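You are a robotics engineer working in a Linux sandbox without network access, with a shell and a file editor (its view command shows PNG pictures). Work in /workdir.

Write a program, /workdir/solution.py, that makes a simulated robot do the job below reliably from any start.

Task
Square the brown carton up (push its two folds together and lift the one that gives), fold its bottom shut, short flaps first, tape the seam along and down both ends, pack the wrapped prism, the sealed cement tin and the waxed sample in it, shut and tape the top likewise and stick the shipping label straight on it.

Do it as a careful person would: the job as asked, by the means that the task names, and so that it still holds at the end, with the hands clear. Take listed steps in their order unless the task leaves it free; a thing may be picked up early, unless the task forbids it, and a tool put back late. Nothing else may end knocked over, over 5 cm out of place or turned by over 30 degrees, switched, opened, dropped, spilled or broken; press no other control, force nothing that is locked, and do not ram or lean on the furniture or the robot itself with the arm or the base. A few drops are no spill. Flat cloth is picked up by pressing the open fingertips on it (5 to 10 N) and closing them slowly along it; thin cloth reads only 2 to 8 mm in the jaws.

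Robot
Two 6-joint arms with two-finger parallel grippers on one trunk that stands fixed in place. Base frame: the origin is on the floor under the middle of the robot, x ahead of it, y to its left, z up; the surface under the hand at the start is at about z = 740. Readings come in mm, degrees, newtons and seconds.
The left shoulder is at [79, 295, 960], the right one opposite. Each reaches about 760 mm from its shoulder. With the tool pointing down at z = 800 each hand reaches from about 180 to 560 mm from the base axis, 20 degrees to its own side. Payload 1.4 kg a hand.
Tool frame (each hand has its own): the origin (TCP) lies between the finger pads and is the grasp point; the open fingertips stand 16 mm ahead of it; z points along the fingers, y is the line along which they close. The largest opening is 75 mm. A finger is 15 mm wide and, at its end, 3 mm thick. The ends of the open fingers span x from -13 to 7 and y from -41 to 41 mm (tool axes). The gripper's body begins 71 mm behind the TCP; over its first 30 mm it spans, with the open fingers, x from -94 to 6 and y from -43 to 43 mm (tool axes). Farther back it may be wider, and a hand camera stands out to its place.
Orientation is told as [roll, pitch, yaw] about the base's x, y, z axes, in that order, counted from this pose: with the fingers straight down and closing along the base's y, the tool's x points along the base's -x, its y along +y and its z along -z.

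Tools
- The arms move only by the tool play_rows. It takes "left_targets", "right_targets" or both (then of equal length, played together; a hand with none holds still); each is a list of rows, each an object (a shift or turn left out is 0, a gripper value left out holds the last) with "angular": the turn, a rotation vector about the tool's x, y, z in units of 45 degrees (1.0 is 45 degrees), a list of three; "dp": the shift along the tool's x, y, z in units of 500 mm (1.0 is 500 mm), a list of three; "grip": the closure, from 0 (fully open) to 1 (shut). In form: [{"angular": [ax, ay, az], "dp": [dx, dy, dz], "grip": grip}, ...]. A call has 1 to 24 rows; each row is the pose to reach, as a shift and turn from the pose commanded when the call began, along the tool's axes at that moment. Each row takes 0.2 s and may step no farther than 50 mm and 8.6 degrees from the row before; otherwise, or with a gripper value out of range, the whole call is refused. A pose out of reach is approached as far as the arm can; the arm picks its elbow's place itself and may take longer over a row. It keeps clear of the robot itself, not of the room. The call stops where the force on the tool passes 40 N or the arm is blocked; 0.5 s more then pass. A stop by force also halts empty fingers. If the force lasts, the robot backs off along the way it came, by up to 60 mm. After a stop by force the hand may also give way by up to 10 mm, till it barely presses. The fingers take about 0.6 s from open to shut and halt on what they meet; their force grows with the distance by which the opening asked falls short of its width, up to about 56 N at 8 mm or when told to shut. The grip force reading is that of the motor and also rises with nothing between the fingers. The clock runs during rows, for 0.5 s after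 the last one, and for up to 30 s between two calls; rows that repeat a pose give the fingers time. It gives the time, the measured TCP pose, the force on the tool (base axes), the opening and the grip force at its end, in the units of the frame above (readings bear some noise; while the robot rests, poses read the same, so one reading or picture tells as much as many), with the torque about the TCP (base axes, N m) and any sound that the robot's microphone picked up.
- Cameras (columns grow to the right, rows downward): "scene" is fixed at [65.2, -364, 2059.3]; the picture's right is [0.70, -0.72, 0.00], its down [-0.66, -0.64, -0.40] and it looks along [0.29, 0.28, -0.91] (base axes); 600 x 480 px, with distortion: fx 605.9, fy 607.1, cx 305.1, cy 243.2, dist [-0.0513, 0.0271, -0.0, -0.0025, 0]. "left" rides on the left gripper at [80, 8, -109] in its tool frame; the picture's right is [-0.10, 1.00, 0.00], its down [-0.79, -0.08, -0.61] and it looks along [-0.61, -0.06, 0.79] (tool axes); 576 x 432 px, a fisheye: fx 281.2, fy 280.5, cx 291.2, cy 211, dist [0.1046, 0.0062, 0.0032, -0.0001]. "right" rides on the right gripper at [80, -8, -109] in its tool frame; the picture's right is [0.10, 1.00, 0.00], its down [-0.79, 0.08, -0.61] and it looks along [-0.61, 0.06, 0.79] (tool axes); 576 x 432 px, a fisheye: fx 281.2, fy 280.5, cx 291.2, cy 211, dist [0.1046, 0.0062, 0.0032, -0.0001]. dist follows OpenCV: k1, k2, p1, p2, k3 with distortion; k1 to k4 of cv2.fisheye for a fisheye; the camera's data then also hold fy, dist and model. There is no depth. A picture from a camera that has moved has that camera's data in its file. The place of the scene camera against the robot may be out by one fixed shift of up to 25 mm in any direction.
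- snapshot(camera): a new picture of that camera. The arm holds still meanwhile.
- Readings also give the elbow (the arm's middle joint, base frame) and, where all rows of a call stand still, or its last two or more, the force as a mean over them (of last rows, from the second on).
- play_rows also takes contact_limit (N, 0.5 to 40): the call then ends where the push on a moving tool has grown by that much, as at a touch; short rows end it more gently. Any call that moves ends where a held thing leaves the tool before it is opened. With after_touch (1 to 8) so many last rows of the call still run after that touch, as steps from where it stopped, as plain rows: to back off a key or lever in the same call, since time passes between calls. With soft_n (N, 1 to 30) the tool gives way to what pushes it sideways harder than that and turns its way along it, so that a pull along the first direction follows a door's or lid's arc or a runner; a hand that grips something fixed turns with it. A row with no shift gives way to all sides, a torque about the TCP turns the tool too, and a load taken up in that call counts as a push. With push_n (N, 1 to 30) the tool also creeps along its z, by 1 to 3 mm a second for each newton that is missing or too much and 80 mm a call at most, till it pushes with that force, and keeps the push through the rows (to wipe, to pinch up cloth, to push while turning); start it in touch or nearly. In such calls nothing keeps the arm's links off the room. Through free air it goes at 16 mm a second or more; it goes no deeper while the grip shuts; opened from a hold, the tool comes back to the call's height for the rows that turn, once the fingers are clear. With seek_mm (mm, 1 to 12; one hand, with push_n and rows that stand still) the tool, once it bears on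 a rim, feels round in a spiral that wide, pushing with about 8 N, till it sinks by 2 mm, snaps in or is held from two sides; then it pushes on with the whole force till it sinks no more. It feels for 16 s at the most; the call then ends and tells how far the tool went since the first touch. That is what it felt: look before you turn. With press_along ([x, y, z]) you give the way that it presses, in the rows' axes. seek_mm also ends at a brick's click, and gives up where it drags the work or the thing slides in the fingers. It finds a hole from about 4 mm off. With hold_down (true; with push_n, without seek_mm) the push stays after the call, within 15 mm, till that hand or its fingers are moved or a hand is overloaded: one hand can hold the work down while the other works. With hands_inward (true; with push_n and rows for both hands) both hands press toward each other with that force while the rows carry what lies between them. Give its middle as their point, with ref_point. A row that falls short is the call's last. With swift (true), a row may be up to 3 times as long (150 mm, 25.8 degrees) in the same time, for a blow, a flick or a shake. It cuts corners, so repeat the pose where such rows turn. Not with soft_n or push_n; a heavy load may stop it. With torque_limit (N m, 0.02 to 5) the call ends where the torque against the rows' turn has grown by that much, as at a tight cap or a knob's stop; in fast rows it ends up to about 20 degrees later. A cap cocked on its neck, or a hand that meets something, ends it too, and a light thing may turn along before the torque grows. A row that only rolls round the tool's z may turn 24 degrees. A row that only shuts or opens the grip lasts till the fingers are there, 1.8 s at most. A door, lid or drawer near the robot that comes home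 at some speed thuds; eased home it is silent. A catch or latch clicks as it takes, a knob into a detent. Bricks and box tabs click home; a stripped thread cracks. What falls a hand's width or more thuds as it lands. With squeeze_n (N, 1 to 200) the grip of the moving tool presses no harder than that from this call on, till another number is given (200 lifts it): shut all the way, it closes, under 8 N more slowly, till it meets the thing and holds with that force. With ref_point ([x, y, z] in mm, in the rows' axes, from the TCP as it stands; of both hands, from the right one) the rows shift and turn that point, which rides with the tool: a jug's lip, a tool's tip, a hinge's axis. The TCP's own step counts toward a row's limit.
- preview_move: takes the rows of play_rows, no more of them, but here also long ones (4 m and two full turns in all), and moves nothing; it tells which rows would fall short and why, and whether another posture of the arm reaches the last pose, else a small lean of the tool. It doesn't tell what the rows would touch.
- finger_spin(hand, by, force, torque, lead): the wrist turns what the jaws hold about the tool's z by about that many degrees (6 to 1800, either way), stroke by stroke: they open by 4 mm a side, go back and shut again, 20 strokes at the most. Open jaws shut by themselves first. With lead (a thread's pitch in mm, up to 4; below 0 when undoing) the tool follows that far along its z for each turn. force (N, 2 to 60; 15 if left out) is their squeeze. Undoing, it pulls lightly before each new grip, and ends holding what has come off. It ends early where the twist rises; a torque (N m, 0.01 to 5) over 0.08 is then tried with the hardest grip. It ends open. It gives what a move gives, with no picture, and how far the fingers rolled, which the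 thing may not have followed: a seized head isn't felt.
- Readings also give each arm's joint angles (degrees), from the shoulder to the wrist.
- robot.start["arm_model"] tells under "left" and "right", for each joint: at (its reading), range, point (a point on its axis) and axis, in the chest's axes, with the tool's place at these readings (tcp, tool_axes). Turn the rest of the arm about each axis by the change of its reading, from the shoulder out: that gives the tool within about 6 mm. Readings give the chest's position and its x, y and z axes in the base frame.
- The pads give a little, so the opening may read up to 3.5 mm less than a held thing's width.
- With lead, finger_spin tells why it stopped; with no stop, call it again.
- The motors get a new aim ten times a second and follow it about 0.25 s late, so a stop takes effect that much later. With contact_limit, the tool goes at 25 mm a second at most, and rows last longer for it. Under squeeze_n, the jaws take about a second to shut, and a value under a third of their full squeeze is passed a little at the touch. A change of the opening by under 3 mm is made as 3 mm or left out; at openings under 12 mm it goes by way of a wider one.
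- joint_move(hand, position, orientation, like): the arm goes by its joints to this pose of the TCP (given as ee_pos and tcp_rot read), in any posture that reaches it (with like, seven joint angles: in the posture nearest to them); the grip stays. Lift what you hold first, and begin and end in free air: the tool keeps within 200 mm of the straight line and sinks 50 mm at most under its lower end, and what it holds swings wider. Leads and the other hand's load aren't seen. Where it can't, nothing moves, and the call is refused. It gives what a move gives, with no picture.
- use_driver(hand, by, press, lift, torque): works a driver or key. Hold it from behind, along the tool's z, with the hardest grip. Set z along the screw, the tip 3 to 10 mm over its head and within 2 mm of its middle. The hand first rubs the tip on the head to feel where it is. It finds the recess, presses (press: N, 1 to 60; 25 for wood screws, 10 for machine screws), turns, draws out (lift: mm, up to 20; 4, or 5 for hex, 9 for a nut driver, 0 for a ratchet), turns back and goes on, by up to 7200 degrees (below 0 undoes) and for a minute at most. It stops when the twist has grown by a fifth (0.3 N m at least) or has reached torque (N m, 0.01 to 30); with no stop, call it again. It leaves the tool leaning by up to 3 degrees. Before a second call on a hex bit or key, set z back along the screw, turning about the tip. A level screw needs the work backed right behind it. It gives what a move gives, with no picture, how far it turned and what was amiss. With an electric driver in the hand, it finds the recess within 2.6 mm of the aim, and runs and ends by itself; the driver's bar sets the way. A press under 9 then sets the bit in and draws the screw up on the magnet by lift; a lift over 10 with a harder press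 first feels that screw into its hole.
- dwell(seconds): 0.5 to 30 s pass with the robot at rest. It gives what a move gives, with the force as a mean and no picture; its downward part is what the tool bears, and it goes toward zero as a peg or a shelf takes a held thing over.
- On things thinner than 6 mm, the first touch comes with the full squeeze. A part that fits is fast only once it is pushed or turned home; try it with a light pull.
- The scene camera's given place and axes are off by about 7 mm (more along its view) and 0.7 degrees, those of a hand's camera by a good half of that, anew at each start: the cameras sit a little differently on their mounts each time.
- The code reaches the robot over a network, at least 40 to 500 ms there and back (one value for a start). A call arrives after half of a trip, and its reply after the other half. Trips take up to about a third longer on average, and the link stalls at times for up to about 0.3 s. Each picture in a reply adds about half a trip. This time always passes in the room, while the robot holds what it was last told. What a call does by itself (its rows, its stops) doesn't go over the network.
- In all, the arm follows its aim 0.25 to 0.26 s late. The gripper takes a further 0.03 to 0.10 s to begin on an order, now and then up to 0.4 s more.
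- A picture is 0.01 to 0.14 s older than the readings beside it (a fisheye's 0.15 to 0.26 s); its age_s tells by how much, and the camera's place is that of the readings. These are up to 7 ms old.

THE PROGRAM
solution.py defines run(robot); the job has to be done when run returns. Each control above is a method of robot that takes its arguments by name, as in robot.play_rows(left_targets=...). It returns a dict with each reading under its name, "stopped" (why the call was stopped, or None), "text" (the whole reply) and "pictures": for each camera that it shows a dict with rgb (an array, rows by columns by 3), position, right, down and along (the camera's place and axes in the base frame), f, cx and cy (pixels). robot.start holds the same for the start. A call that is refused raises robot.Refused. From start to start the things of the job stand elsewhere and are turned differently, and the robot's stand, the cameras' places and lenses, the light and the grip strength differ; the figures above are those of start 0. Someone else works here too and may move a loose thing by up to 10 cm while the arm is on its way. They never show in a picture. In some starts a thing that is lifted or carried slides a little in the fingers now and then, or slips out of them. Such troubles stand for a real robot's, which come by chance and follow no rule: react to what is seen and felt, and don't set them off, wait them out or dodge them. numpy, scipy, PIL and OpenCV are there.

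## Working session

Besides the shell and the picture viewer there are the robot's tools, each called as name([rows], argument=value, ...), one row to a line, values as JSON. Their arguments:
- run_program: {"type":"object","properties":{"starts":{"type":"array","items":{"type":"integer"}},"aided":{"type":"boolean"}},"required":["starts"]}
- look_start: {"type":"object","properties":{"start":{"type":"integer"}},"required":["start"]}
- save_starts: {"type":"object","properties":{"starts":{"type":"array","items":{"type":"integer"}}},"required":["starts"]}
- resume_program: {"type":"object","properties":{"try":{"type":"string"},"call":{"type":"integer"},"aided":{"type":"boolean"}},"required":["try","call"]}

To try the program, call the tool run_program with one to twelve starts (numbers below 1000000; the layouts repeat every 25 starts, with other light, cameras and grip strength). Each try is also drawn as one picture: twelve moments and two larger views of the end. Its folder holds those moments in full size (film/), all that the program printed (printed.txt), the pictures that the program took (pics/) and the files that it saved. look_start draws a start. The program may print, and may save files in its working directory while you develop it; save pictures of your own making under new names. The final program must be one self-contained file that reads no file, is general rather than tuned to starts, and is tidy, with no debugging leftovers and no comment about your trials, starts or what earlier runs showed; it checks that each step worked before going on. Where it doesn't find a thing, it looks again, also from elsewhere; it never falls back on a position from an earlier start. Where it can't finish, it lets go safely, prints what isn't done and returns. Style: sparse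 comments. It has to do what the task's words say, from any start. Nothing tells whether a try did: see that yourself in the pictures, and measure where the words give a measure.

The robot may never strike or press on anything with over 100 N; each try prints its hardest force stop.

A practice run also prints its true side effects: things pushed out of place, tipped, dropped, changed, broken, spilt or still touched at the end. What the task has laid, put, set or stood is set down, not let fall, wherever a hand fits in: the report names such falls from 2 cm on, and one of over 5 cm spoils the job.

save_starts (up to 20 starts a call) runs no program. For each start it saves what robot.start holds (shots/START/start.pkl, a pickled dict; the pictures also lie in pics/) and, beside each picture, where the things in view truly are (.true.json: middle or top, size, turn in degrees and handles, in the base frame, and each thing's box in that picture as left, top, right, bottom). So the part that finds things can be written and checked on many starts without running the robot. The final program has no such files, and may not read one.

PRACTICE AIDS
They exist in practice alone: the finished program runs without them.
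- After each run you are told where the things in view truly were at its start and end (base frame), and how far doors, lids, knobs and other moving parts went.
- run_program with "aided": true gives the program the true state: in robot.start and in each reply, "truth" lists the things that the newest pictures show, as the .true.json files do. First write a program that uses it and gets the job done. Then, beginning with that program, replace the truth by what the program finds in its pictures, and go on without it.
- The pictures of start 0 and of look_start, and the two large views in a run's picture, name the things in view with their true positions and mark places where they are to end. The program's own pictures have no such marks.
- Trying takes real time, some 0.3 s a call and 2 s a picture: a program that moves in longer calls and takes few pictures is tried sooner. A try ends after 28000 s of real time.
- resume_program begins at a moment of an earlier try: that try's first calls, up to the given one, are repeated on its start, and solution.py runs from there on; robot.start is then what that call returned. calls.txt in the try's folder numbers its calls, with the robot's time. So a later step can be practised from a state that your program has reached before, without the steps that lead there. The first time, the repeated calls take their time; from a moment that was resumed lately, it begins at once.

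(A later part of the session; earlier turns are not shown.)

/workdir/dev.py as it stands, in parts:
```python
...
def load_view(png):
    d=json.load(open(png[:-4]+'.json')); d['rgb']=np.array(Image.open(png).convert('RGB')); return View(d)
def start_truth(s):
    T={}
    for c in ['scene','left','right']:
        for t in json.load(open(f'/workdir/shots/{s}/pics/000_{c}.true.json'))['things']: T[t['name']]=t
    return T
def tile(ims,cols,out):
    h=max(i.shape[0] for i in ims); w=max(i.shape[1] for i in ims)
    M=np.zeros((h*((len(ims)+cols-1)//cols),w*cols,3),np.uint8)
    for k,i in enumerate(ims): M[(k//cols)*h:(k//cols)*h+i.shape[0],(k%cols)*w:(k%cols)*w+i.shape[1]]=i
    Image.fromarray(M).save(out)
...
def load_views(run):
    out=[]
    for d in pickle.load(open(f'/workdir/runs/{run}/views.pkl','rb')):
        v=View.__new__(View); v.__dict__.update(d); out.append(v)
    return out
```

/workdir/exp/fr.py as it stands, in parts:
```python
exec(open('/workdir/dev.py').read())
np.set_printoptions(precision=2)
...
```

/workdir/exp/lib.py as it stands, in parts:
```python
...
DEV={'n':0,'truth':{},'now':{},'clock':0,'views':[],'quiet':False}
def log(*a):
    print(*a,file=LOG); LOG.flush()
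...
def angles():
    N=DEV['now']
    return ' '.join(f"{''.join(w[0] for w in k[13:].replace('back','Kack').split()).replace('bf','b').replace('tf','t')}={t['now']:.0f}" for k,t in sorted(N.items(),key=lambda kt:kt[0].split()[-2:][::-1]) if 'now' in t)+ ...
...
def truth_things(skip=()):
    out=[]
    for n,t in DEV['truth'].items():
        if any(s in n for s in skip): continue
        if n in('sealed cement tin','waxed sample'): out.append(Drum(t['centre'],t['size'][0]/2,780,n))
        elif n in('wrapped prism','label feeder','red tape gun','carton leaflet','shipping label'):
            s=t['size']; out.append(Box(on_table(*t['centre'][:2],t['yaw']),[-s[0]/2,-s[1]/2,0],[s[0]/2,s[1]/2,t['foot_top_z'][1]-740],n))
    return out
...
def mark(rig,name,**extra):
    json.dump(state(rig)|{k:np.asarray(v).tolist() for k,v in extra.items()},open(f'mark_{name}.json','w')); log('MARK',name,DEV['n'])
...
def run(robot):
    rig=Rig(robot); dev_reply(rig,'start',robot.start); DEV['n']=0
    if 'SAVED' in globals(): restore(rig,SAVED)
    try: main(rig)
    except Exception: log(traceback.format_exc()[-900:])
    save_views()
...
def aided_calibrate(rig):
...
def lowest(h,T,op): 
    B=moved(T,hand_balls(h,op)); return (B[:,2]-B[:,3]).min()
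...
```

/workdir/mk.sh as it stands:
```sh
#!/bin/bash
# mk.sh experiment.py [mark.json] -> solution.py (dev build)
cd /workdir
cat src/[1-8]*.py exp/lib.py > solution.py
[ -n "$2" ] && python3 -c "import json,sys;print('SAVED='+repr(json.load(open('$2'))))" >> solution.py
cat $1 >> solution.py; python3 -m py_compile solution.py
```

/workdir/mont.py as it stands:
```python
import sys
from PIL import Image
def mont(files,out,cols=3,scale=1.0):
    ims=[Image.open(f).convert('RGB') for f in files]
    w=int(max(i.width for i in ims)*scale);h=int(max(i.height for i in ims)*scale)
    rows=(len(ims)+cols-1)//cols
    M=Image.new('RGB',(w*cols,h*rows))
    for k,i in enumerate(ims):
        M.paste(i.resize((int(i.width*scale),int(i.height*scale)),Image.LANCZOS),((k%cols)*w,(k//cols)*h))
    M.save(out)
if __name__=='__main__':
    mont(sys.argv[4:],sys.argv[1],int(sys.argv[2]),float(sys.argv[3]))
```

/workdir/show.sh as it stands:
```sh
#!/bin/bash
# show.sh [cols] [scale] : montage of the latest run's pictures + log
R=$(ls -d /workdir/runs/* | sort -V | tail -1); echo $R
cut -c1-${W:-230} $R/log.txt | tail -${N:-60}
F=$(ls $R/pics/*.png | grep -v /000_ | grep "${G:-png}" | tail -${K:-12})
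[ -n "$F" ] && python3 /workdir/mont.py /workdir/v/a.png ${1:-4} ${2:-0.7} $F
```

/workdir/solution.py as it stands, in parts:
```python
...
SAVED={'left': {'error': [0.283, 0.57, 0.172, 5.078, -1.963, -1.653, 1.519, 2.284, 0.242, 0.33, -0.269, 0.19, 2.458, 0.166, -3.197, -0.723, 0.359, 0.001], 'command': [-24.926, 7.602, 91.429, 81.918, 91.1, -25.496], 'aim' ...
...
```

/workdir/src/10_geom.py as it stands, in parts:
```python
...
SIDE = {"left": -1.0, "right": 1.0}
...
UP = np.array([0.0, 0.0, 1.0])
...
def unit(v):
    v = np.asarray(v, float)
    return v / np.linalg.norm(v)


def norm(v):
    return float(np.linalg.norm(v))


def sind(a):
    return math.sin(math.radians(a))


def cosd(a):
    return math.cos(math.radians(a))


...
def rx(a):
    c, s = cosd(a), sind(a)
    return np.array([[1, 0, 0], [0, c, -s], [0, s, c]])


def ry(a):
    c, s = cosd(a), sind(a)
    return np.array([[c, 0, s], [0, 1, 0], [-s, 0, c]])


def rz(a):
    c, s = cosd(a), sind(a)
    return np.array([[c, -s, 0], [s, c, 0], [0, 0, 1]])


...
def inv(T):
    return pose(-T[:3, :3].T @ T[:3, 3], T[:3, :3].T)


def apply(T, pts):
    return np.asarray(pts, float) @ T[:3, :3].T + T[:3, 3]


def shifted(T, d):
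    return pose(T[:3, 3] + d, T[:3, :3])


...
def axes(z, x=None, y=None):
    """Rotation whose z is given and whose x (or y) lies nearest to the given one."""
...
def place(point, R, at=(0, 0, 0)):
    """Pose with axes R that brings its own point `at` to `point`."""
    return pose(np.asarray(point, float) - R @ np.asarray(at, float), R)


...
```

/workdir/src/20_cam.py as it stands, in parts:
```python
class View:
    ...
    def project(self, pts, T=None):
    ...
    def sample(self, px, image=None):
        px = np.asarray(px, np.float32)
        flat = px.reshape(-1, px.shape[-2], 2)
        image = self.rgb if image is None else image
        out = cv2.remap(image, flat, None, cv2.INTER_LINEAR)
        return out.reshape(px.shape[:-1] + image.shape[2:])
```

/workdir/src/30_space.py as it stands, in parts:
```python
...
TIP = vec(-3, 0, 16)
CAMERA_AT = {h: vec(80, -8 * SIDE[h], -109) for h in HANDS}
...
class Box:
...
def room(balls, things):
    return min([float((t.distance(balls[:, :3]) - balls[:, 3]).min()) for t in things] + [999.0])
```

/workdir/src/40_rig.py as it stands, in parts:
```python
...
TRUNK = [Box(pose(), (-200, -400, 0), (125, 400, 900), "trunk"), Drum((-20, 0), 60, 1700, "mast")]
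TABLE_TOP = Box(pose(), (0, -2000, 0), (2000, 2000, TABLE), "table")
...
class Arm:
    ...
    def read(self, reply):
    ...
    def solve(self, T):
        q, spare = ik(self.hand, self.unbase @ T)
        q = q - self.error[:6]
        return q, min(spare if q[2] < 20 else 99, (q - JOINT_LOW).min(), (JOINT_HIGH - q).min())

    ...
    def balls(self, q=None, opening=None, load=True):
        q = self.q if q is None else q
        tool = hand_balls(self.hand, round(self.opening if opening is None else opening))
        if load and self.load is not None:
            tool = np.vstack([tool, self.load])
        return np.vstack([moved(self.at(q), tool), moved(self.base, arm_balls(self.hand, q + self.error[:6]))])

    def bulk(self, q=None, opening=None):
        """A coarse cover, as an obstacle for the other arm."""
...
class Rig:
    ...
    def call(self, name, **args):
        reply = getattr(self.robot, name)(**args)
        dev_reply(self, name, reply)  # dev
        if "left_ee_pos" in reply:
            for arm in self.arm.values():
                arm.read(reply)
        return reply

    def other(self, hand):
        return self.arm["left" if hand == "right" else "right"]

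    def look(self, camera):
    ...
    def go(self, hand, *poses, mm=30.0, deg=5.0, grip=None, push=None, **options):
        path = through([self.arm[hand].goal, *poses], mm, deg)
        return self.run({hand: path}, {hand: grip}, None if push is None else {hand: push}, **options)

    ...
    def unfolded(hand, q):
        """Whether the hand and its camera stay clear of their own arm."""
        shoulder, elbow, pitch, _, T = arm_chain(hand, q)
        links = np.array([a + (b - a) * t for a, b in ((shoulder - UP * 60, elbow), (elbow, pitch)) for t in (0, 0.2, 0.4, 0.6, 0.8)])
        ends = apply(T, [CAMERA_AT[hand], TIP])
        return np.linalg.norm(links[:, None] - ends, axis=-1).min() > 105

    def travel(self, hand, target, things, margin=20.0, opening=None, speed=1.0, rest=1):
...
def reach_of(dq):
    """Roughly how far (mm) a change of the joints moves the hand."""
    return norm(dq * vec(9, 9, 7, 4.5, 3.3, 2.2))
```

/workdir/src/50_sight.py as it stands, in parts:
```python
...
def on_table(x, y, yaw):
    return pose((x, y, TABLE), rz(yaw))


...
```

```bash
cd /workdir; K=3 ./show.sh 3 0.7
```

```text
/workdir/runs/015_start20
33 t70 l [417 102 777] e[-6.7 0.5 -2.6]/1.2 F[-1 -0 2] o0.0 g41 
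34 t73 r [ 516 -294 767] e[-18.8 0.4 -13.2]/4.8 F[-3 0 1] o0.0 g41 
35 t75 l [419 101 752] e[-4.5 -0.2 0.6]/0.7 F[0 0 1] o0.0 g40 | r [ 530 -295 755] e[-5.4 -0.4 -5.3]/1.5 F[-4 -0 2] o0.0 g41 
36 t76 l [416 103 748] e[-8 1.4 -6.4]/1.7 F[ 4 -3 10] o0.0 g41 
37 t79 r [ 531 -281 757] e[ 1.2 -4.5 -3.8]/0.5 F[ 6 -2 -2] o0.0 g41 
38 t80 r [ 530 -274 758] e[ 0.1 1.6 -2.8]/0.4 F[ 5 -4 -2] o0.0 g41 | l [416 101 749] e[-7.9 -0.5 -5.9]/1.7 F[ 2 -0 10] o0.0 g41 
39 snap right lb=0 rb=-0 fb=0 Kb=0 lt=0 Kt=0 ft=0 Kw=178 lw=2 rw=2 [461.0, -14.0, 742.0] -73.0 0
40 t82 r [ 529 -274 777] e[-1.7 2.1 -2.9]/0.9 F[ 0 -4 -1] o0.0 g41 
41 snap right lb=0 rb=-0 fb=0 Kb=0 lt=0 Kt=0 ft=0 Kw=178 lw=2 rw=2 [460.0, -14.0, 748.0] -73.0 3
42 t83 r [ 531 -271 786] e[0.7 4.9 5.9]/0.9 F[ 2 -6 -1] o0.0 g41 | l [417 100 749] e[-7.3 -1.4 -5.3]/1.4 F[ 2 3 11] o0.0 g40 
43 snap right lb=0 rb=-0 fb=0 Kb=0 lt=0 Kt=0 ft=0 Kw=178 lw=2 rw=2 [461.0, -13.0, 751.0] -73.0 5
44 t85 r [ 530 -269 790] e[0.1 6.8 9.4]/1.2 F[ 4 -10 -0] o0.0 g41 | l [417 99 750] e[-6.6 -2 -5 ]/1.2 F[ 0 5 11] o0.0 g41 
45 snap right lb=0 rb=-0 fb=0 Kb=0 lt=0 ft=0 Kt=0 Kw=178 lw=2 rw=2 [461.0, -13.0, 752.0] -73.0 5
46 t86 r [ 530 -268 790] e[-0 8.2 9.7]/1.4 F[ 4 -13 0] o0.0 g41 | l [417 98 750] e[-6.6 -2.8 -4.6]/1.1 F[-0 10 14] o0.0 g41 
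47 snap right lb=0 rb=-0 fb=0 Kb=0 lt=0 ft=0 Kt=0 Kw=178 lw=2 rw=2 [461.0, -13.0, 752.0] -73.0 5
48 t88 r [ 532 -265 799] e[ 1.5 11.3 18.4]/2.1 F[ 2 -16 1] o0.0 g41 | l [417 98 751] e[-6.5 -3.6 -4 ]/1.1 F[-2 13 14] o0.0 g40 
49 snap right lb=0 rb=-0 fb=0 Kb=0 lt=0 ft=0 Kt=0 Kw=178 lw=2 rw=2 [461.0, -12.0, 754.0] -73.0 7
50 t89 r [ 527 -263 798] e[-2.8 13.5 17.3]/2.8 F[ 7 -20 -0] o0.0 g41 | l [417 99 751] e[-7.4 -2.5 -3.7]/1.4 F[-2 16 16] o0.0 g40 
51 snap right lb=0 rb=-0 fb=0 Kb=0 lt=0 ft=0 Kt=0 Kw=178 lw=2 rw=2 [459.0, -11.0, 754.0] -73.0 6
52 t91 r [ 528 -259 799] e[-2.7 16.9 18.4]/3.6 F[ 9 -25 2] o0.0 g40 | l [416 99 751] e[-7.6 -2.3 -3.4]/1.5 F[-4 19 17] o0.0 g40 
53 snap right lb=0 rb=-0 fb=0 Kb=0 lt=0 ft=0 Kt=0 Kw=178 lw=2 rw=2 [459.0, -9.0, 754.0] -73.0 7
54 snap left lb=0 rb=-0 fb=0 Kb=0 lt=0 ft=0 Kt=0 Kw=178 lw=2 rw=2 [459.0, -9.0, 755.0] -73.0 7
55 snap scene lb=0 rb=-0 fb=0 Kb=0 lt=0 ft=0 Kt=0 Kw=178 lw=2 rw=2 [459.0, -9.0, 755.0] -73.0 7
MARK open 55
```

```bash
cd /workdir; cat > exp/e5.py <<'EOF'
def main(rig):
    C=np.array(SAVED['C']); DEV['quiet']=True
    TH=truth_things()+[Box(C,(-110,-127,0),(260,127,13),'flat')]
    def tip(h,s,z,tilt,fwd):
        R=C[:3,:3]@ry(SIDE[h]*tilt)@rx(fwd)@axes(-UP,x=(0,-1,0))
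        T=place(apply(C,(s,0,0)),R,TIP); return shifted(T,UP*(740+z-lowest(h,T,0)))
    L=lambda s,z:tip('left',s,z,35,0); R=lambda s,z,t=35:tip('right',s,z,t,20)
    rig.travel('left',L(-121,25),TH,opening=0); rig.travel('right',R(272,25,25),TH,opening=0)
    rig.go('left',L(-121,-3),mm=6)
    u=C[:3,0]
    rig.run({'left':[L(-121,0)]},push={'left':-UP*25+u*8},rest=2)
    for z,t in ((2,0),(5,25),(7,25),(9,25)):
        rig.go('right',R(268,z+15,t),R(268,z,t),R(251,z,t),mm=4); f0=0
        log('try',z,t,'low',lowest('right',rig.arm['right'].now,0)-740)
        for f in (5,12,18,24):
            F=np.linspace(f0,f,3); zz=z+20 if f0 else z; f0=f
            rig.run({'right':[R(251,zz,t)]*3,'left':[L(-121,0)]*3},push={'right':[-u*x for x in F],'left':[-UP*25+u*(8+.5*x) for x in F]},rest=0)
            if zz==z: rig.go('right',R(251,z+20,t),mm=4,push=-u*f)
            rig.look('right'); log(DEV['n'],f,rig.arm['right'].force,angles()[-50:])
            if DEV['now']['brown carton back wall']['now']<175: 
                rig.look('left'); rig.look('scene'); mark(rig,'open',C=C); return
        rig.run({'right':[R(251,z+20,t)]*3,'left':[L(-121,0)]*3},push={'right':[-u*x for x in (16,10,4)],'left':-UP*25+u*8})
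        rig.go('right',R(251,z,t),mm=5,push=-u*4); rig.go('right',R(268,z,t))
EOF
./mk.sh exp/e5.py exp/m20_cal.json
```

```text
(no output)
```

resume_program(try="010_start20", call=32, aided=true)

```text
start 20: the program ran to its end; ended at 133 s after 53 calls; force stops 0; side effects: ship carton is still touched; ship carton right is still touched; ship carton back is still touched; picture: runs/016_start20/film.png
truly, at the start (base frame, mm): brown carton middle [463.0, -23.0, 742.0], turned -74.0 degrees; wrapped prism middle [385.0, 274.0, 760.0], turned -79.0 degrees; brown carton inside top [420.0, -35.0, 818.0], turned -74.0 degrees; sealed cement tin middle [476.0, 202.0, 760.0], turned -155.0 degrees; waxed sample middle [526.0, 292.0, 760.0], turned -165.0 degrees; shipping label middle [624.0, 200.0, 815.0], turned -95.0 degrees; brown carton left bottom flap middle [371.0, -13.0, 748.0], turned to 0.0 degrees (shut 90.0, open 0.0); brown carton front bottom flap middle [377.0, -48.0, 742.0], turned to 0.0 degrees (shut 90.0, open 0.0); brown carton left wall middle [453.0, 11.0, 748.0], turned to 2.0 degrees (shut 90.0, open 0.0); brown carton back bottom flap middle [419.0, -191.0, 751.0], turned to 0.0 degrees (shut 90.0, open 0.0); brown carton back wall middle [505.0, -167.0, 751.0], turned to 178.0 degrees (shut 90.0, open 0.0); brown carton left top flap middle [534.0, 35.0, 748.0], turned to 0.0 degrees (shut 90.0, open 0.0); brown carton front top flap middle [548.0, 2.0, 742.0], turned to 0.0 degrees (shut 90.0, open 0.0); label feeder middle [650.0, 198.0, 777.0], turned -95.0 degrees; brown carton back top flap middle [590.0, -142.0, 751.0], turned to 0.0 degrees (shut 90.0, open 0.0)
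truly, at the end (base frame, mm): brown carton middle [459.0, -10.0, 742.0], turned -74.0 degrees; wrapped prism middle [385.0, 274.0, 760.0], turned -79.0 degrees; brown carton inside top [416.0, -23.0, 818.0], turned -74.0 degrees; sealed cement tin middle [476.0, 202.0, 760.0], turned -155.0 degrees; waxed sample middle [526.0, 292.0, 760.0], turned -165.0 degrees; shipping label middle [624.0, 200.0, 815.0], turned -95.0 degrees; brown carton left wall middle [449.0, 25.0, 761.0], turned to 11.9 degrees (shut 90.0, open 0.0); brown carton right wall middle [511.0, -186.0, 757.0], turned to 11.9 degrees (shut 90.0, open 0.0); brown carton left bottom flap middle [367.0, 1.0, 761.0], turned to 0.0 degrees (shut 90.0, open 0.0); brown carton right bottom flap middle [430.0, -210.0, 757.0], turned to -0.0 degrees (shut 90.0, open 0.0); brown carton back wall middle [501.0, -151.0, 776.0], turned to 168.1 degrees (shut 90.0, open 0.0); brown carton left top flap middle [530.0, 50.0, 761.0], turned to 0.0 degrees (shut 90.0, open 0.0); brown carton back bottom flap middle [416.0, -176.0, 776.0], turned to 0.0 degrees (shut 90.0, open 0.0); brown carton front bottom flap middle [374.0, -35.0, 742.0], turned to 0.0 degrees (shut 90.0, open 0.0); brown carton back top flap middle [586.0, -126.0, 776.0], turned to 0.0 degrees (shut 90.0, open 0.0); brown carton front top flap middle [544.0, 15.0, 742.0], turned to 0.0 degrees (shut 90.0, open 0.0)
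truly, parts that move: brown carton left bottom flap turns from 90 (shut) to 0 (open) degrees: 0 at the start, 0 to 0 on the way, 0 at the end; brown carton front bottom flap turns from 90 (shut) to 0 (open) degrees: 0 at the start, 0 to 0 on the way, 0 at the end; brown carton left wall turns from 90 (shut) to 0 (open) degrees: 2 at the start, 2 to 11.9 on the way, 11.9 at the end; brown carton back bottom flap turns from 90 (shut) to 0 (open) degrees: 0 at the start, 0 to 0 on the way, 0 at the end; brown carton back wall turns from 90 (shut) to 0 (open) degrees: 178 at the start, 168.1 to 178 on the way, 168.1 at the end; brown carton left top flap turns from 90 (shut) to 0 (open) degrees: 0 at the start, 0 to 0 on the way, 0 at the end; brown carton front top flap turns from 90 (shut) to 0 (open) degrees: 0 at the start, 0 to 0 on the way, 0 at the end; brown carton back top flap turns from 90 (shut) to 0 (open) degrees: 0 at the start, 0 to 0 on the way, 0 at the end
```

```bash
cd /workdir; K=3 ./show.sh 3 0.7
```

```text
/workdir/runs/016_start20
try 2 0 low 1.6865566829711724
40 5 [ 0.8 -2.8 -1.2] =-0 Kw=178 lw=2 rw=2 [458.0, -12.0, 747.0] -74.0 2
42 12 [ 2.8 -9.9 -1.5] =-0 Kw=178 lw=2 rw=2 [458.0, -12.0, 748.0] -74.0 3
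44 18 [  4.1 -14.2  -1.2] =-0 Kw=178 lw=2 rw=2 [459.0, -12.0, 748.0] -74.0 3
46 24 [  6.4 -19.    0.2] =-0 Kw=178 lw=2 rw=2 [459.0, -11.0, 749.0] -74.0 3
try 5 25 low 3.4340803889516565
53 5 [ 1.6 -3.9 -1.9] =-0 Kw=178 lw=2 rw=2 [459.0, -12.0, 748.0] -74.0 3
55 12 [  3.6 -10.1  -1.7] =-0 Kw=178 lw=2 rw=2 [459.0, -11.0, 748.0] -74.0 3
57 18 [  4.4 -13.1  -1.1] =-0 Kw=178 lw=2 rw=2 [460.0, -11.0, 749.0] -74.0 4
59 24 [  6.2 -19.5   0.2] =-0 Kw=178 lw=2 rw=2 [460.0, -11.0, 750.0] -73.0 4
try 7 25 low 5.760829543467935
66 5 [ 1.2 -3.7 -1.5] =-0 Kw=178 lw=2 rw=2 [459.0, -11.0, 747.0] -74.0 3
68 12 [ 1.8 -8.8 -1.5] =-0 Kw=178 lw=2 rw=2 [459.0, -11.0, 748.0] -74.0 3
70 18 [  6.2 -13.8   0.2] =-0 Kw=178 lw=2 rw=2 [460.0, -10.0, 750.0] -73.0 4
72 24 [  6.9 -18.5   0.5] =-0 Kw=178 lw=2 rw=2 [460.0, -10.0, 750.0] -73.0 4
try 9 25 low 7.364195853531783
79 5 [ 1.4 -3.6 -1.5] =-0 Kw=178 lw=2 rw=2 [459.0, -11.0, 747.0] -74.0 3
81 12 [  3.6 -10.1  -0.6] =-0 Kw=178 lw=2 rw=2 [459.0, -10.0, 748.0] -74.0 3
83 18 [  5.3 -12.5  -0.2] 0 Kw=168 lw=12 rw=12 [459.0, -10.0, 742.0] -74.0 0
MARK open 85
```

```bash
cd /workdir; tail -2 runs/016_start20/calls.txt; head -2 runs/016_start20/calls.txt; cp runs/016_start20/mark_open.json exp/m20_open.json; cat > exp/e7.py <<'EOF'
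def main(rig):
    C=np.array(SAVED['C'])
    def tip(h,s,z,tilt,fwd):
        R=C[:3,:3]@ry(SIDE[h]*tilt)@rx(fwd)@axes(-UP,x=(0,-1,0))
        T=place(apply(C,(s,0,0)),R,TIP); return shifted(T,UP*(740+z-lowest(h,T,0)))
    R=lambda s,z,t=35:tip('right',s,z,t,20); u=C[:3,0]
    def arc(a): return R(101+150*cosd(a),150*sind(a)+3,25-a*.25)
    def force(a,f): return -unit(u*(220+150*cosd(a))+UP*150*sind(a))*f
    last=12
    for a in (30,60,90):
        A=np.arange(last+2,a+.1,2)
        rig.run({'right':[arc(t) for t in A]},push={'right':[force(t,np.interp(t,[12,30,60],[13,7,5])) for t in A]},rest=2); last=a
        rig.look('right'); rig.look('scene')
    mark(rig,'sq',C=C)
    rig.go('right',shifted(arc(90),u*25+UP*25),mm=5); rig.look('scene'); rig.go('right',shifted(arc(90),u*60+UP*60)); rig.call('dwell',seconds=5); rig.look('scene')
EOF
./mk.sh exp/e7.py exp/m20_open.json
```

```text
84 132.3 s snapshot
85 132.5 s snapshot
1 0.8 s joint_move
2 1.6 s joint_move
```

resume_program(try="016_start20", call=85, aided=true)

```text
start 20: the program ran to its end; ended at 155 s after 14 calls; force stops 0; side effects: none; picture: runs/017_start20/film.png
truly, at the start (base frame, mm): brown carton middle [463.0, -23.0, 742.0], turned -74.0 degrees; wrapped prism middle [385.0, 274.0, 760.0], turned -79.0 degrees; brown carton inside top [420.0, -35.0, 818.0], turned -74.0 degrees; sealed cement tin middle [476.0, 202.0, 760.0], turned -155.0 degrees; waxed sample middle [526.0, 292.0, 760.0], turned -165.0 degrees; shipping label middle [624.0, 200.0, 815.0], turned -95.0 degrees; brown carton left bottom flap middle [371.0, -13.0, 748.0], turned to 0.0 degrees (shut 90.0, open 0.0); brown carton front bottom flap middle [377.0, -48.0, 742.0], turned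 to 0.0 degrees (shut 90.0, open 0.0); brown carton left wall middle [453.0, 11.0, 748.0], turned to 2.0 degrees (shut 90.0, open 0.0); brown carton back bottom flap middle [419.0, -191.0, 751.0], turned to 0.0 degrees (shut 90.0, open 0.0); brown carton back wall middle [505.0, -167.0, 751.0], turned to 178.0 degrees (shut 90.0, open 0.0); brown carton left top flap middle [534.0, 35.0, 748.0], turned to 0.0 degrees (shut 90.0, open 0.0); brown carton front top flap middle [548.0, 2.0, 742.0], turned to 0.0 degrees (shut 90.0, open 0.0); label feeder middle [650.0, 198.0, 777.0], turned -95.0 degrees; brown carton back top flap middle [590.0, -142.0, 751.0], turned to 0.0 degrees (shut 90.0, open 0.0)
truly, at the end (base frame, mm): brown carton middle [458.0, -17.0, 742.0], turned -75.0 degrees; wrapped prism middle [385.0, 274.0, 760.0], turned -79.0 degrees; brown carton inside top [415.0, -29.0, 818.0], turned -75.0 degrees; sealed cement tin middle [476.0, 202.0, 760.0], turned -155.0 degrees; waxed sample middle [526.0, 292.0, 760.0], turned -165.0 degrees; shipping label middle [624.0, 200.0, 815.0], turned -95.0 degrees; brown carton left wall middle [444.0, 33.0, 791.0], turned to 37.4 degrees (shut 90.0, open 0.0); brown carton left bottom flap middle [362.0, 10.0, 791.0], turned to 0.0 degrees (shut 90.0, open 0.0); brown carton left top flap middle [526.0, 55.0, 791.0], turned to 0.0 degrees (shut 90.0, open 0.0); brown carton back wall middle [489.0, -132.0, 837.0], turned to 142.6 degrees (shut 90.0, open 0.0); brown carton front bottom flap middle [372.0, -40.0, 742.0], turned to 0.5 degrees (shut 90.0, open 0.0); brown carton front top flap middle [543.0, 6.0, 742.0], turned to 0.1 degrees (shut 90.0, open 0.0); brown carton back bottom flap middle [403.0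, -155.0, 837.0], turned to 0.0 degrees (shut 90.0, open 0.0); brown carton back top flap middle [574.0, -109.0, 837.0], turned to 0.1 degrees (shut 90.0, open 0.0); brown carton right wall middle [502.0, -182.0, 788.0], turned to 37.4 degrees (shut 90.0, open 0.0); brown carton right bottom flap middle [420.0, -204.0, 788.0], turned to -0.0 degrees (shut 90.0, open 0.0)
truly, parts that move: brown carton left bottom flap turns from 90 (shut) to 0 (open) degrees: 0 at the start, 0 to 0 on the way, 0 at the end; brown carton front bottom flap turns from 90 (shut) to 0 (open) degrees: 0 at the start, 0 to 0.5 on the way, 0.5 at the end; brown carton left wall turns from 90 (shut) to 0 (open) degrees: 2 at the start, 2 to 95.8 on the way, 37.4 at the end; brown carton back bottom flap turns from 90 (shut) to 0 (open) degrees: 0 at the start, 0 to 0 on the way, 0 at the end; brown carton back wall turns from 90 (shut) to 0 (open) degrees: 178 at the start, 84.2 to 178 on the way, 142.6 at the end; brown carton left top flap turns from 90 (shut) to 0 (open) degrees: 0 at the start, 0 to 0 on the way, 0 at the end; brown carton front top flap turns from 90 (shut) to 0 (open) degrees: 0 at the start, 0 to 0.1 on the way, 0.1 at the end; brown carton back top flap turns from 90 (shut) to 0 (open) degrees: 0 at the start, 0 to 0.1 on the way, 0.1 at the end
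```

```bash
cd /workdir; K=8 ./show.sh 4 0.5
```

```text
/workdir/runs/017_start20
86 t136 r [ 522 -256 833] e[ 1.6 -4.4 -1.8]/0.3 F[ 5 -7 1] o0.0 g41 
87 snap right lb=0 rb=-0 Kb=0 fb=0 lt=0 Kt=0 ft=0 Kw=164 lw=16 rw=16 [460.0, -10.0, 752.0] -73.0 5
88 snap scene lb=0 rb=-0 Kb=0 fb=0 lt=0 Kt=0 ft=0 Kw=164 lw=16 rw=16 [460.0, -10.0, 752.0] -73.0 5
89 t140 r [ 503 -194 890] e[-1.6 2.4 0.3]/1.1 F[ 3 -3 2] o0.0 g41 
90 snap right lb=0 rb=-0 Kb=0 fb=0 lt=0 Kt=0 ft=0 Kw=119 lw=61 rw=61 [459.0, -11.0, 742.0] -74.0 0
91 snap scene lb=0 rb=-0 Kb=0 fb=0 lt=0 rt=-0 Kt=0 Kw=119 lw=61 rw=61 [459.0, -11.0, 742.0] -74.0 0
92 t144 r [ 478 -111 910] e[-5.4 12.4 -0.1]/3.0 F[-2 -3 2] o0.0 g41 
93 snap right lb=0 rb=-0 Kb=0 fb=0 lt=0 rt=-0 Kt=0 Kw=84 lw=96 rw=96 [459.0, -12.0, 743.0] -74.0 1
94 snap scene lb=0 rb=-0 Kb=0 fb=0 lt=0 rt=-0 Kt=0 Kw=84 lw=96 rw=96 [459.0, -12.0, 743.0] -74.0 1
MARK sq 94
95 t147 r [ 487 -146 932] e[-2.9 1.2 -3.1]/0.6 F[-0 -1 -2] o0.0 g40 
96 snap scene lb=0 rb=-0 Kb=0 fb=0 lt=0 rt=-0 Kt=0 Kw=105 lw=75 rw=75 [458.0, -12.0, 754.0] -75.0 6
97 t149 r [ 499 -181 969] e[-0.6 -0.2 -0.5]/0.2 F[-4 -0 -1] o0.0 g41 
99 snap scene lb=0 fb=0 Kb=0 rb=-0 lt=0 ft=0 Kt=0 Kw=143 lw=37 rw=37 [458.0, -17.0, 742.0] -75.0 0
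```

View /workdir/v/a.png

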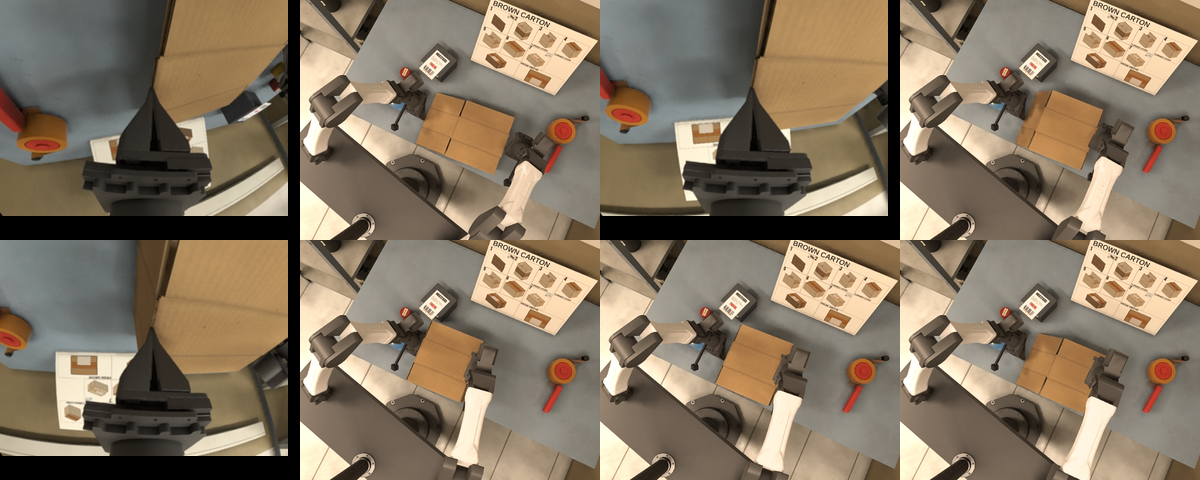

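```bash
cd /workdir
cat > exp/map.py <<'EOF'
exec(open('/workdir/dev.py').read())
ims=[]; S=4.6
for s in range(25):
    v=load_view(f'shots/{s}/pics/000_scene.png'); T=start_truth(s)
    X,Y=np.meshgrid(np.arange(950,50,-S),np.arange(600,-800,-S),indexing='ij')
    px=v.project(np.stack([X,Y,0*X+740],-1)); im=v.sample(px).copy()
    P=lambda p:(int((600-p[1])/S),int((950-p[0])/S))
    for n in('label feeder','carton leaflet','red tape gun','wrapped prism','sealed cement tin','waxed sample','brown carton'):
        if n not in T: continue
        t=T[n]; a,b=t['size'][0]/2,t['size'][1]/2; c=[(-a,-b,0),(a,-b,0),(a,b,0),(-a,b,0)] if n!='brown carton' else [(-110,-126,0),(260,-126,0),(260,126,0),(-110,126,0)]
        cv2.polylines(im,[np.array([P(p) for p in apply(on_table(*t['centre'][:2],t['yaw']),c)])],True,(0,255,0),1)
    for y in(300,-300): cv2.circle(im,P((60,y)),3,(255,0,255),-1)
    cv2.drawMarker(im,P((450,0)),(255,255,0),0,8); cv2.putText(im,str(s),(2,14),0,.5,(255,255,255))
    ims.append(im)
tile(ims,5,'v/a.png')
EOF
python3 exp/map.py
```

```text
(no output)
```

View /workdir/v/a.png

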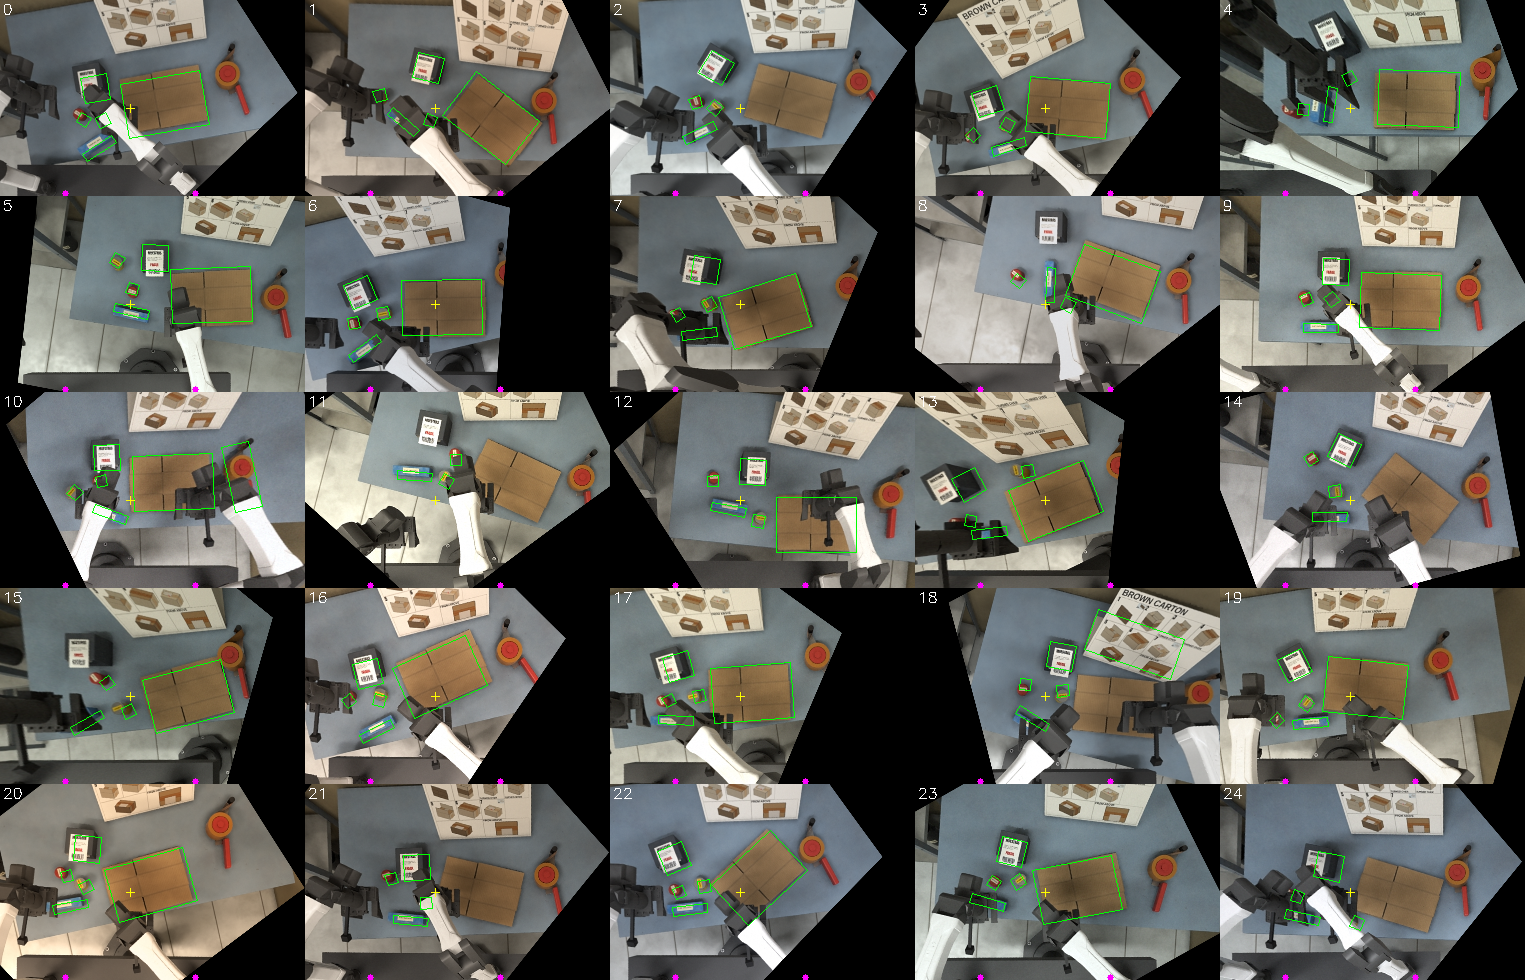

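```bash
cd /workdir; cat >> src/50_sight.py <<'EOF'


def viewing_posture(rig, hand, target, eye, things, slack=60.0):
    """A free posture with the hand's camera near `eye` and the target in the clear part of its picture."""
    arm, options = rig.arm[hand], []
    things = list(things) + TRUNK + [TABLE_TOP, rig.other(hand).bulk()]
    sight = axes((-0.35, 0.04 * SIDE[hand], 0.93), x=(1, 0, 0)).T
    for k in range(400):
        off = rig.rng.normal(0, slack * k / 400, 3)
        R = axes(np.asarray(target) - eye - off, x=(-1, 0, -1)) @ rz(rig.rng.uniform(-130, 130)) @ sight
        q, spare = arm.solve(place(eye + off, R, CAMERA_AT[hand]))
        if spare > 4:
            options.append((norm(off) + 0.04 * reach_of(q - arm.aim) + max(0, 65 - q[2]), k, q))
    for _, _, q in sorted(options):
        if rig.unfolded(hand, q) and room(arm.balls(q), things) > 20:
            return q
    return None
EOF
cat >> exp/lib.py <<'EOF'
def peek(rig,h,target,off,TH,slack=60):
    q=viewing_posture(rig,h,target,np.asarray(target)+off,TH,slack)
    if q is None: log('no view',off); return
    rig.travel(h,q,TH,rest=2); return rig.look(h)
EOF
cat > exp/e8.py <<'EOF'
def main(rig):
    DEV['quiet']=True; TH=truth_things(); t=DEV['truth']['red tape gun']; log(t); G=on_table(*t['centre'][:2],t['yaw'])
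    for tgt,off in (((0,0,30),(-30,0,230)),((100,0,30),(-30,0,170)),((110,0,30),(-30,150,90)),((110,0,30),(-50,-130,100)),((110,0,30),(-90,110,130)),((20,0,30),(0,170,100)),((20,0,30),(-30,-150,120)),((-60,0,30),(-120,0,150))):
        peek(rig,'right',apply(G,tgt),off,TH,25)
EOF
./mk.sh exp/e8.py exp/m20_cal.json
```

```text
(no output)
```

resume_program(try="010_start20", call=32, aided=true)

```text
start 20: the program ran to its end; ended at 87 s after 8 calls; force stops 0; side effects: none; picture: runs/018_start20/film.png
truly, at the start (base frame, mm): brown carton middle [463.0, -23.0, 742.0], turned -74.0 degrees; wrapped prism middle [385.0, 274.0, 760.0], turned -79.0 degrees; brown carton inside top [420.0, -35.0, 818.0], turned -74.0 degrees; sealed cement tin middle [476.0, 202.0, 760.0], turned -155.0 degrees; waxed sample middle [526.0, 292.0, 760.0], turned -165.0 degrees; shipping label middle [624.0, 200.0, 815.0], turned -95.0 degrees; brown carton left bottom flap middle [371.0, -13.0, 748.0], turned to 0.0 degrees (shut 90.0, open 0.0); brown carton front bottom flap middle [377.0, -48.0, 742.0], turned to 0.0 degrees (shut 90.0, open 0.0); brown carton left wall middle [453.0, 11.0, 748.0], turned to 2.0 degrees (shut 90.0, open 0.0); brown carton back bottom flap middle [419.0, -191.0, 751.0], turned to 0.0 degrees (shut 90.0, open 0.0); brown carton back wall middle [505.0, -167.0, 751.0], turned to 178.0 degrees (shut 90.0, open 0.0); brown carton left top flap middle [534.0, 35.0, 748.0], turned to 0.0 degrees (shut 90.0, open 0.0); brown carton front top flap middle [548.0, 2.0, 742.0], turned to 0.0 degrees (shut 90.0, open 0.0); label feeder middle [650.0, 198.0, 777.0], turned -95.0 degrees; brown carton back top flap middle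 [590.0, -142.0, 751.0], turned to 0.0 degrees (shut 90.0, open 0.0)
truly, at the end (base frame, mm): brown carton middle [463.0, -23.0, 742.0], turned -74.0 degrees; wrapped prism middle [385.0, 274.0, 760.0], turned -79.0 degrees; brown carton inside top [420.0, -35.0, 818.0], turned -74.0 degrees; sealed cement tin middle [476.0, 202.0, 760.0], turned -155.0 degrees; waxed sample middle [526.0, 292.0, 760.0], turned -165.0 degrees; shipping label middle [624.0, 200.0, 815.0], turned -95.0 degrees; red tape gun middle [709.0, -426.0, 769.0], turned 6.0 degrees; brown carton right wall middle [515.0, -201.0, 744.0], turned to 2.0 degrees (shut 90.0, open 0.0); brown carton right top flap middle [596.0, -177.0, 744.0], turned to -0.0 degrees (shut 90.0, open 0.0); brown carton right bottom flap middle [433.0, -224.0, 744.0], turned to -0.0 degrees (shut 90.0, open 0.0); brown carton back wall middle [505.0, -167.0, 751.0], turned to 178.0 degrees (shut 90.0, open 0.0); brown carton back top flap middle [590.0, -142.0, 751.0], turned to 0.0 degrees (shut 90.0, open 0.0); brown carton back bottom flap middle [419.0, -191.0, 751.0], turned to 0.0 degrees (shut 90.0, open 0.0); brown carton front top flap middle [548.0, 2.0, 742.0], turned to 0.0 degrees (shut 90.0, open 0.0); brown carton front bottom flap middle [377.0, -48.0, 742.0], turned to 0.0 degrees (shut 90.0, open 0.0); carton leaflet middle [912.0, -75.0, 873.0], turned -75.0 degrees
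truly, parts that move: brown carton left bottom flap turns from 90 (shut) to 0 (open) degrees: 0 at the start, 0 to 0 on the way, 0 at the end; brown carton front bottom flap turns from 90 (shut) to 0 (open) degrees: 0 at the start, 0 to 0 on the way, 0 at the end; brown carton left wall turns from 90 (shut) to 0 (open) degrees: 2 at the start, 2 to 2 on the way, 2 at the end; brown carton back bottom flap turns from 90 (shut) to 0 (open) degrees: 0 at the start, 0 to 0 on the way, 0 at the end; brown carton back wall turns from 90 (shut) to 0 (open) degrees: 178 at the start, 178 to 178 on the way, 178 at the end; brown carton left top flap turns from 90 (shut) to 0 (open) degrees: 0 at the start, 0 to 0 on the way, 0 at the end; brown carton front top flap turns from 90 (shut) to 0 (open) degrees: 0 at the start, 0 to 0 on the way, 0 at the end; brown carton back top flap turns from 90 (shut) to 0 (open) degrees: 0 at the start, 0 to 0 on the way, 0 at the end
```

```bash
cd /workdir; cat runs/018_start20/log.txt; cat >> dev.py <<'EOF'
def gaze(v,target,width,size=420,up=(0,0,1),marks=()):
    """undistorted look at target, `width` mm wide"""
    o=v.T[:3,3]; a=unit(np.asarray(target,float)-o); r=unit(np.cross(a,up)); d=np.cross(a,r)
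    s=(np.arange(size)/size-.5)*width; P=np.asarray(target,float)+s[None,:,None]*r+s[:,None,None]*d
    im=cv2.remap(v.rgb,v.project(P).astype(np.float32),None,cv2.INTER_CUBIC)
    for m in marks:
        w=m-o; w=w*((np.asarray(target)-o)@a)/(w@a); cv2.circle(im,(int((w@r/width+.5)*size),int((w@d/width+.5)*size)),1,(0,255,0),-1)
    return im
def bright(im,g=0.7): return (255*(im/255.)**g).astype(np.uint8)
def last_run(): return sorted(os.listdir('/workdir/runs'),key=lambda r:int(r.split('_')[0]))[-1]
EOF
python3 -c "
exec(open('dev.py').read())
V=load_views('018_start20'); G=on_table(709,-426,6)
for v in V: print(apply(inv(G),v.T[:3,3]).round())
tile([bright(gaze(V[0],apply(G,(0,0,30)),340,up=G[:3,1])),bright(gaze(V[1],apply(G,(100,0,30)),150,up=G[:3,1]))]+[bright(gaze(v,apply(G,(100,0,30)),150)) for v in V[2:4]]+[bright(gaze(v,apply(G,(0,0,30)),330)) for v in V[5:7]],3,'v/a.png')"
```

```text
{'name': 'red tape gun', 'centre': [709.0, -426.0, 769.0], 'size': [307.0, 125.0, 58.0], 'yaw': 6.0, 'tilt': 0, 'foot_top_z': [740.0, 798.0], 'handles': [[618.0, -452.0, 769.0]]}
no view (-30, 0, 170)
no view (-30, 150, 90)
no view (-50, -130, 100)
no view (0, 170, 100)
no view (-30, -150, 120)
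[-49.   4. 265.]
[-26. 144. 203.]
[-206.   17.  205.]
```

View /workdir/v/a.png

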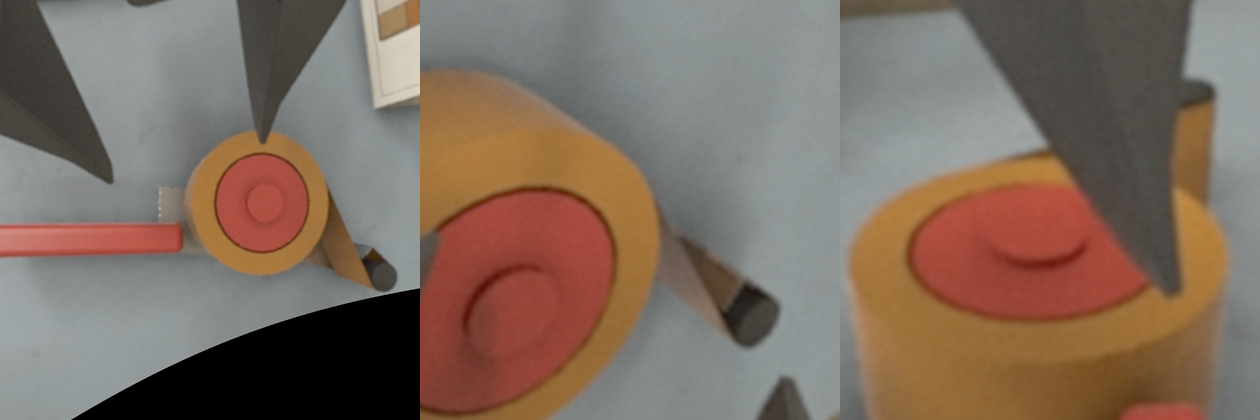

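```bash
cd /workdir; cat > exp/e8.py <<'EOF'
def main(rig):
    C=aided_calibrate(rig); mark(rig,'cal',C=C)
    DEV['quiet']=True; TH=truth_things(); t=DEV['truth']['red tape gun']; log(t); G=on_table(*t['centre'][:2],t['yaw'])
    for tgt,off in (((20,0,30),(0,0,210)),((120,-30,30),(0,0,160)),((120,-30,30),(0,130,80)),((120,-30,30),(-40,-130,80)),((120,-30,30),(40,90,110)),((-20,0,30),(0,150,70)),((0,0,30),(-20,-150,80)),((-40,0,30),(-90,60,110))):
        peek(rig,'right',apply(G,tgt),G[:3,:3]@off,TH,30)
EOF
./mk.sh exp/e8.py
```

```text
(no output)
```

run_program(starts=[3], aided=true)

```text
start 3: the program ran to its end; ended at 92 s after 40 calls; force stops 0; side effects: none; picture: runs/019_start3/film.png
truly, at the start (base frame, mm): brown carton middle [462.0, -30.0, 742.0], turned -95.0 degrees; wrapped prism middle [276.0, 168.0, 760.0], turned 108.0 degrees; brown carton inside top [418.0, -26.0, 818.0], turned -95.0 degrees; sealed cement tin middle [375.0, 173.0, 760.0], turned 152.0 degrees; waxed sample middle [329.0, 332.0, 760.0], turned 135.0 degrees; shipping label middle [459.0, 256.0, 815.0], turned -72.0 degrees; brown carton left bottom flap middle [381.0, 13.0, 748.0], turned to 0.0 degrees (shut 90.0, open 0.0); brown carton front bottom flap middle [373.0, -22.0, 742.0], turned to 0.0 degrees (shut 90.0, open 0.0); label feeder middle [484.0, 264.0, 777.0], turned -72.0 degrees; brown carton back bottom flap middle [359.0, -171.0, 751.0], turned to 0.0 degrees (shut 90.0, open 0.0); brown carton left wall middle [465.0, 5.0, 748.0], turned to 2.0 degrees (shut 90.0, open 0.0); brown carton back wall middle [448.0, -180.0, 751.0], turned to 178.0 degrees (shut 90.0, open 0.0); brown carton left top flap middle [550.0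, -4.0, 748.0], turned to 0.0 degrees (shut 90.0, open 0.0); brown carton front top flap middle [550.0, -39.0, 742.0], turned to 0.0 degrees (shut 90.0, open 0.0); brown carton back top flap middle [536.0, -188.0, 751.0], turned to 0.0 degrees (shut 90.0, open 0.0)
truly, at the end (base frame, mm): brown carton middle [462.0, -30.0, 742.0], turned -95.0 degrees; wrapped prism middle [276.0, 168.0, 760.0], turned 108.0 degrees; brown carton inside top [418.0, -26.0, 818.0], turned -95.0 degrees; sealed cement tin middle [375.0, 173.0, 760.0], turned 152.0 degrees; waxed sample middle [329.0, 332.0, 760.0], turned 135.0 degrees; shipping label middle [459.0, 256.0, 815.0], turned -72.0 degrees; red tape gun middle [538.0, -411.0, 769.0], turned 20.0 degrees; brown carton right wall middle [444.0, -215.0, 744.0], turned to 2.0 degrees (shut 90.0, open 0.0); brown carton right top flap middle [529.0, -223.0, 744.0], turned to -0.0 degrees (shut 90.0, open 0.0); brown carton back wall middle [448.0, -180.0, 751.0], turned to 178.0 degrees (shut 90.0, open 0.0); brown carton back top flap middle [536.0, -188.0, 751.0], turned to 0.0 degrees (shut 90.0, open 0.0); brown carton back bottom flap middle [359.0, -171.0, 751.0], turned to 0.0 degrees (shut 90.0, open 0.0); label feeder middle [484.0, 264.0, 777.0], turned -72.0 degrees; brown carton front top flap middle [550.0, -39.0, 742.0], turned to 0.0 degrees (shut 90.0, open 0.0); brown carton front bottom flap middle [373.0, -22.0, 742.0], turned to 0.0 degrees (shut 90.0, open 0.0); brown carton left wall middle [465.0, 5.0, 748.0], turned to 2.0 degrees (shut 90.0, open 0.0)
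truly, parts that move: brown carton left bottom flap turns from 90 (shut) to 0 (open) degrees: 0 at the start, 0 to 0 on the way, 0 at the end; brown carton front bottom flap turns from 90 (shut) to 0 (open) degrees: 0 at the start, 0 to 0 on the way, 0 at the end; brown carton back bottom flap turns from 90 (shut) to 0 (open) degrees: 0 at the start, 0 to 0 on the way, 0 at the end; brown carton left wall turns from 90 (shut) to 0 (open) degrees: 2 at the start, 2 to 2 on the way, 2 at the end; brown carton back wall turns from 90 (shut) to 0 (open) degrees: 178 at the start, 178 to 178 on the way, 178 at the end; brown carton left top flap turns from 90 (shut) to 0 (open) degrees: 0 at the start, 0 to 0 on the way, 0 at the end; brown carton front top flap turns from 90 (shut) to 0 (open) degrees: 0 at the start, 0 to 0 on the way, 0 at the end; brown carton back top flap turns from 90 (shut) to 0 (open) degrees: 0 at the start, 0 to 0 on the way, 0 at the end
```

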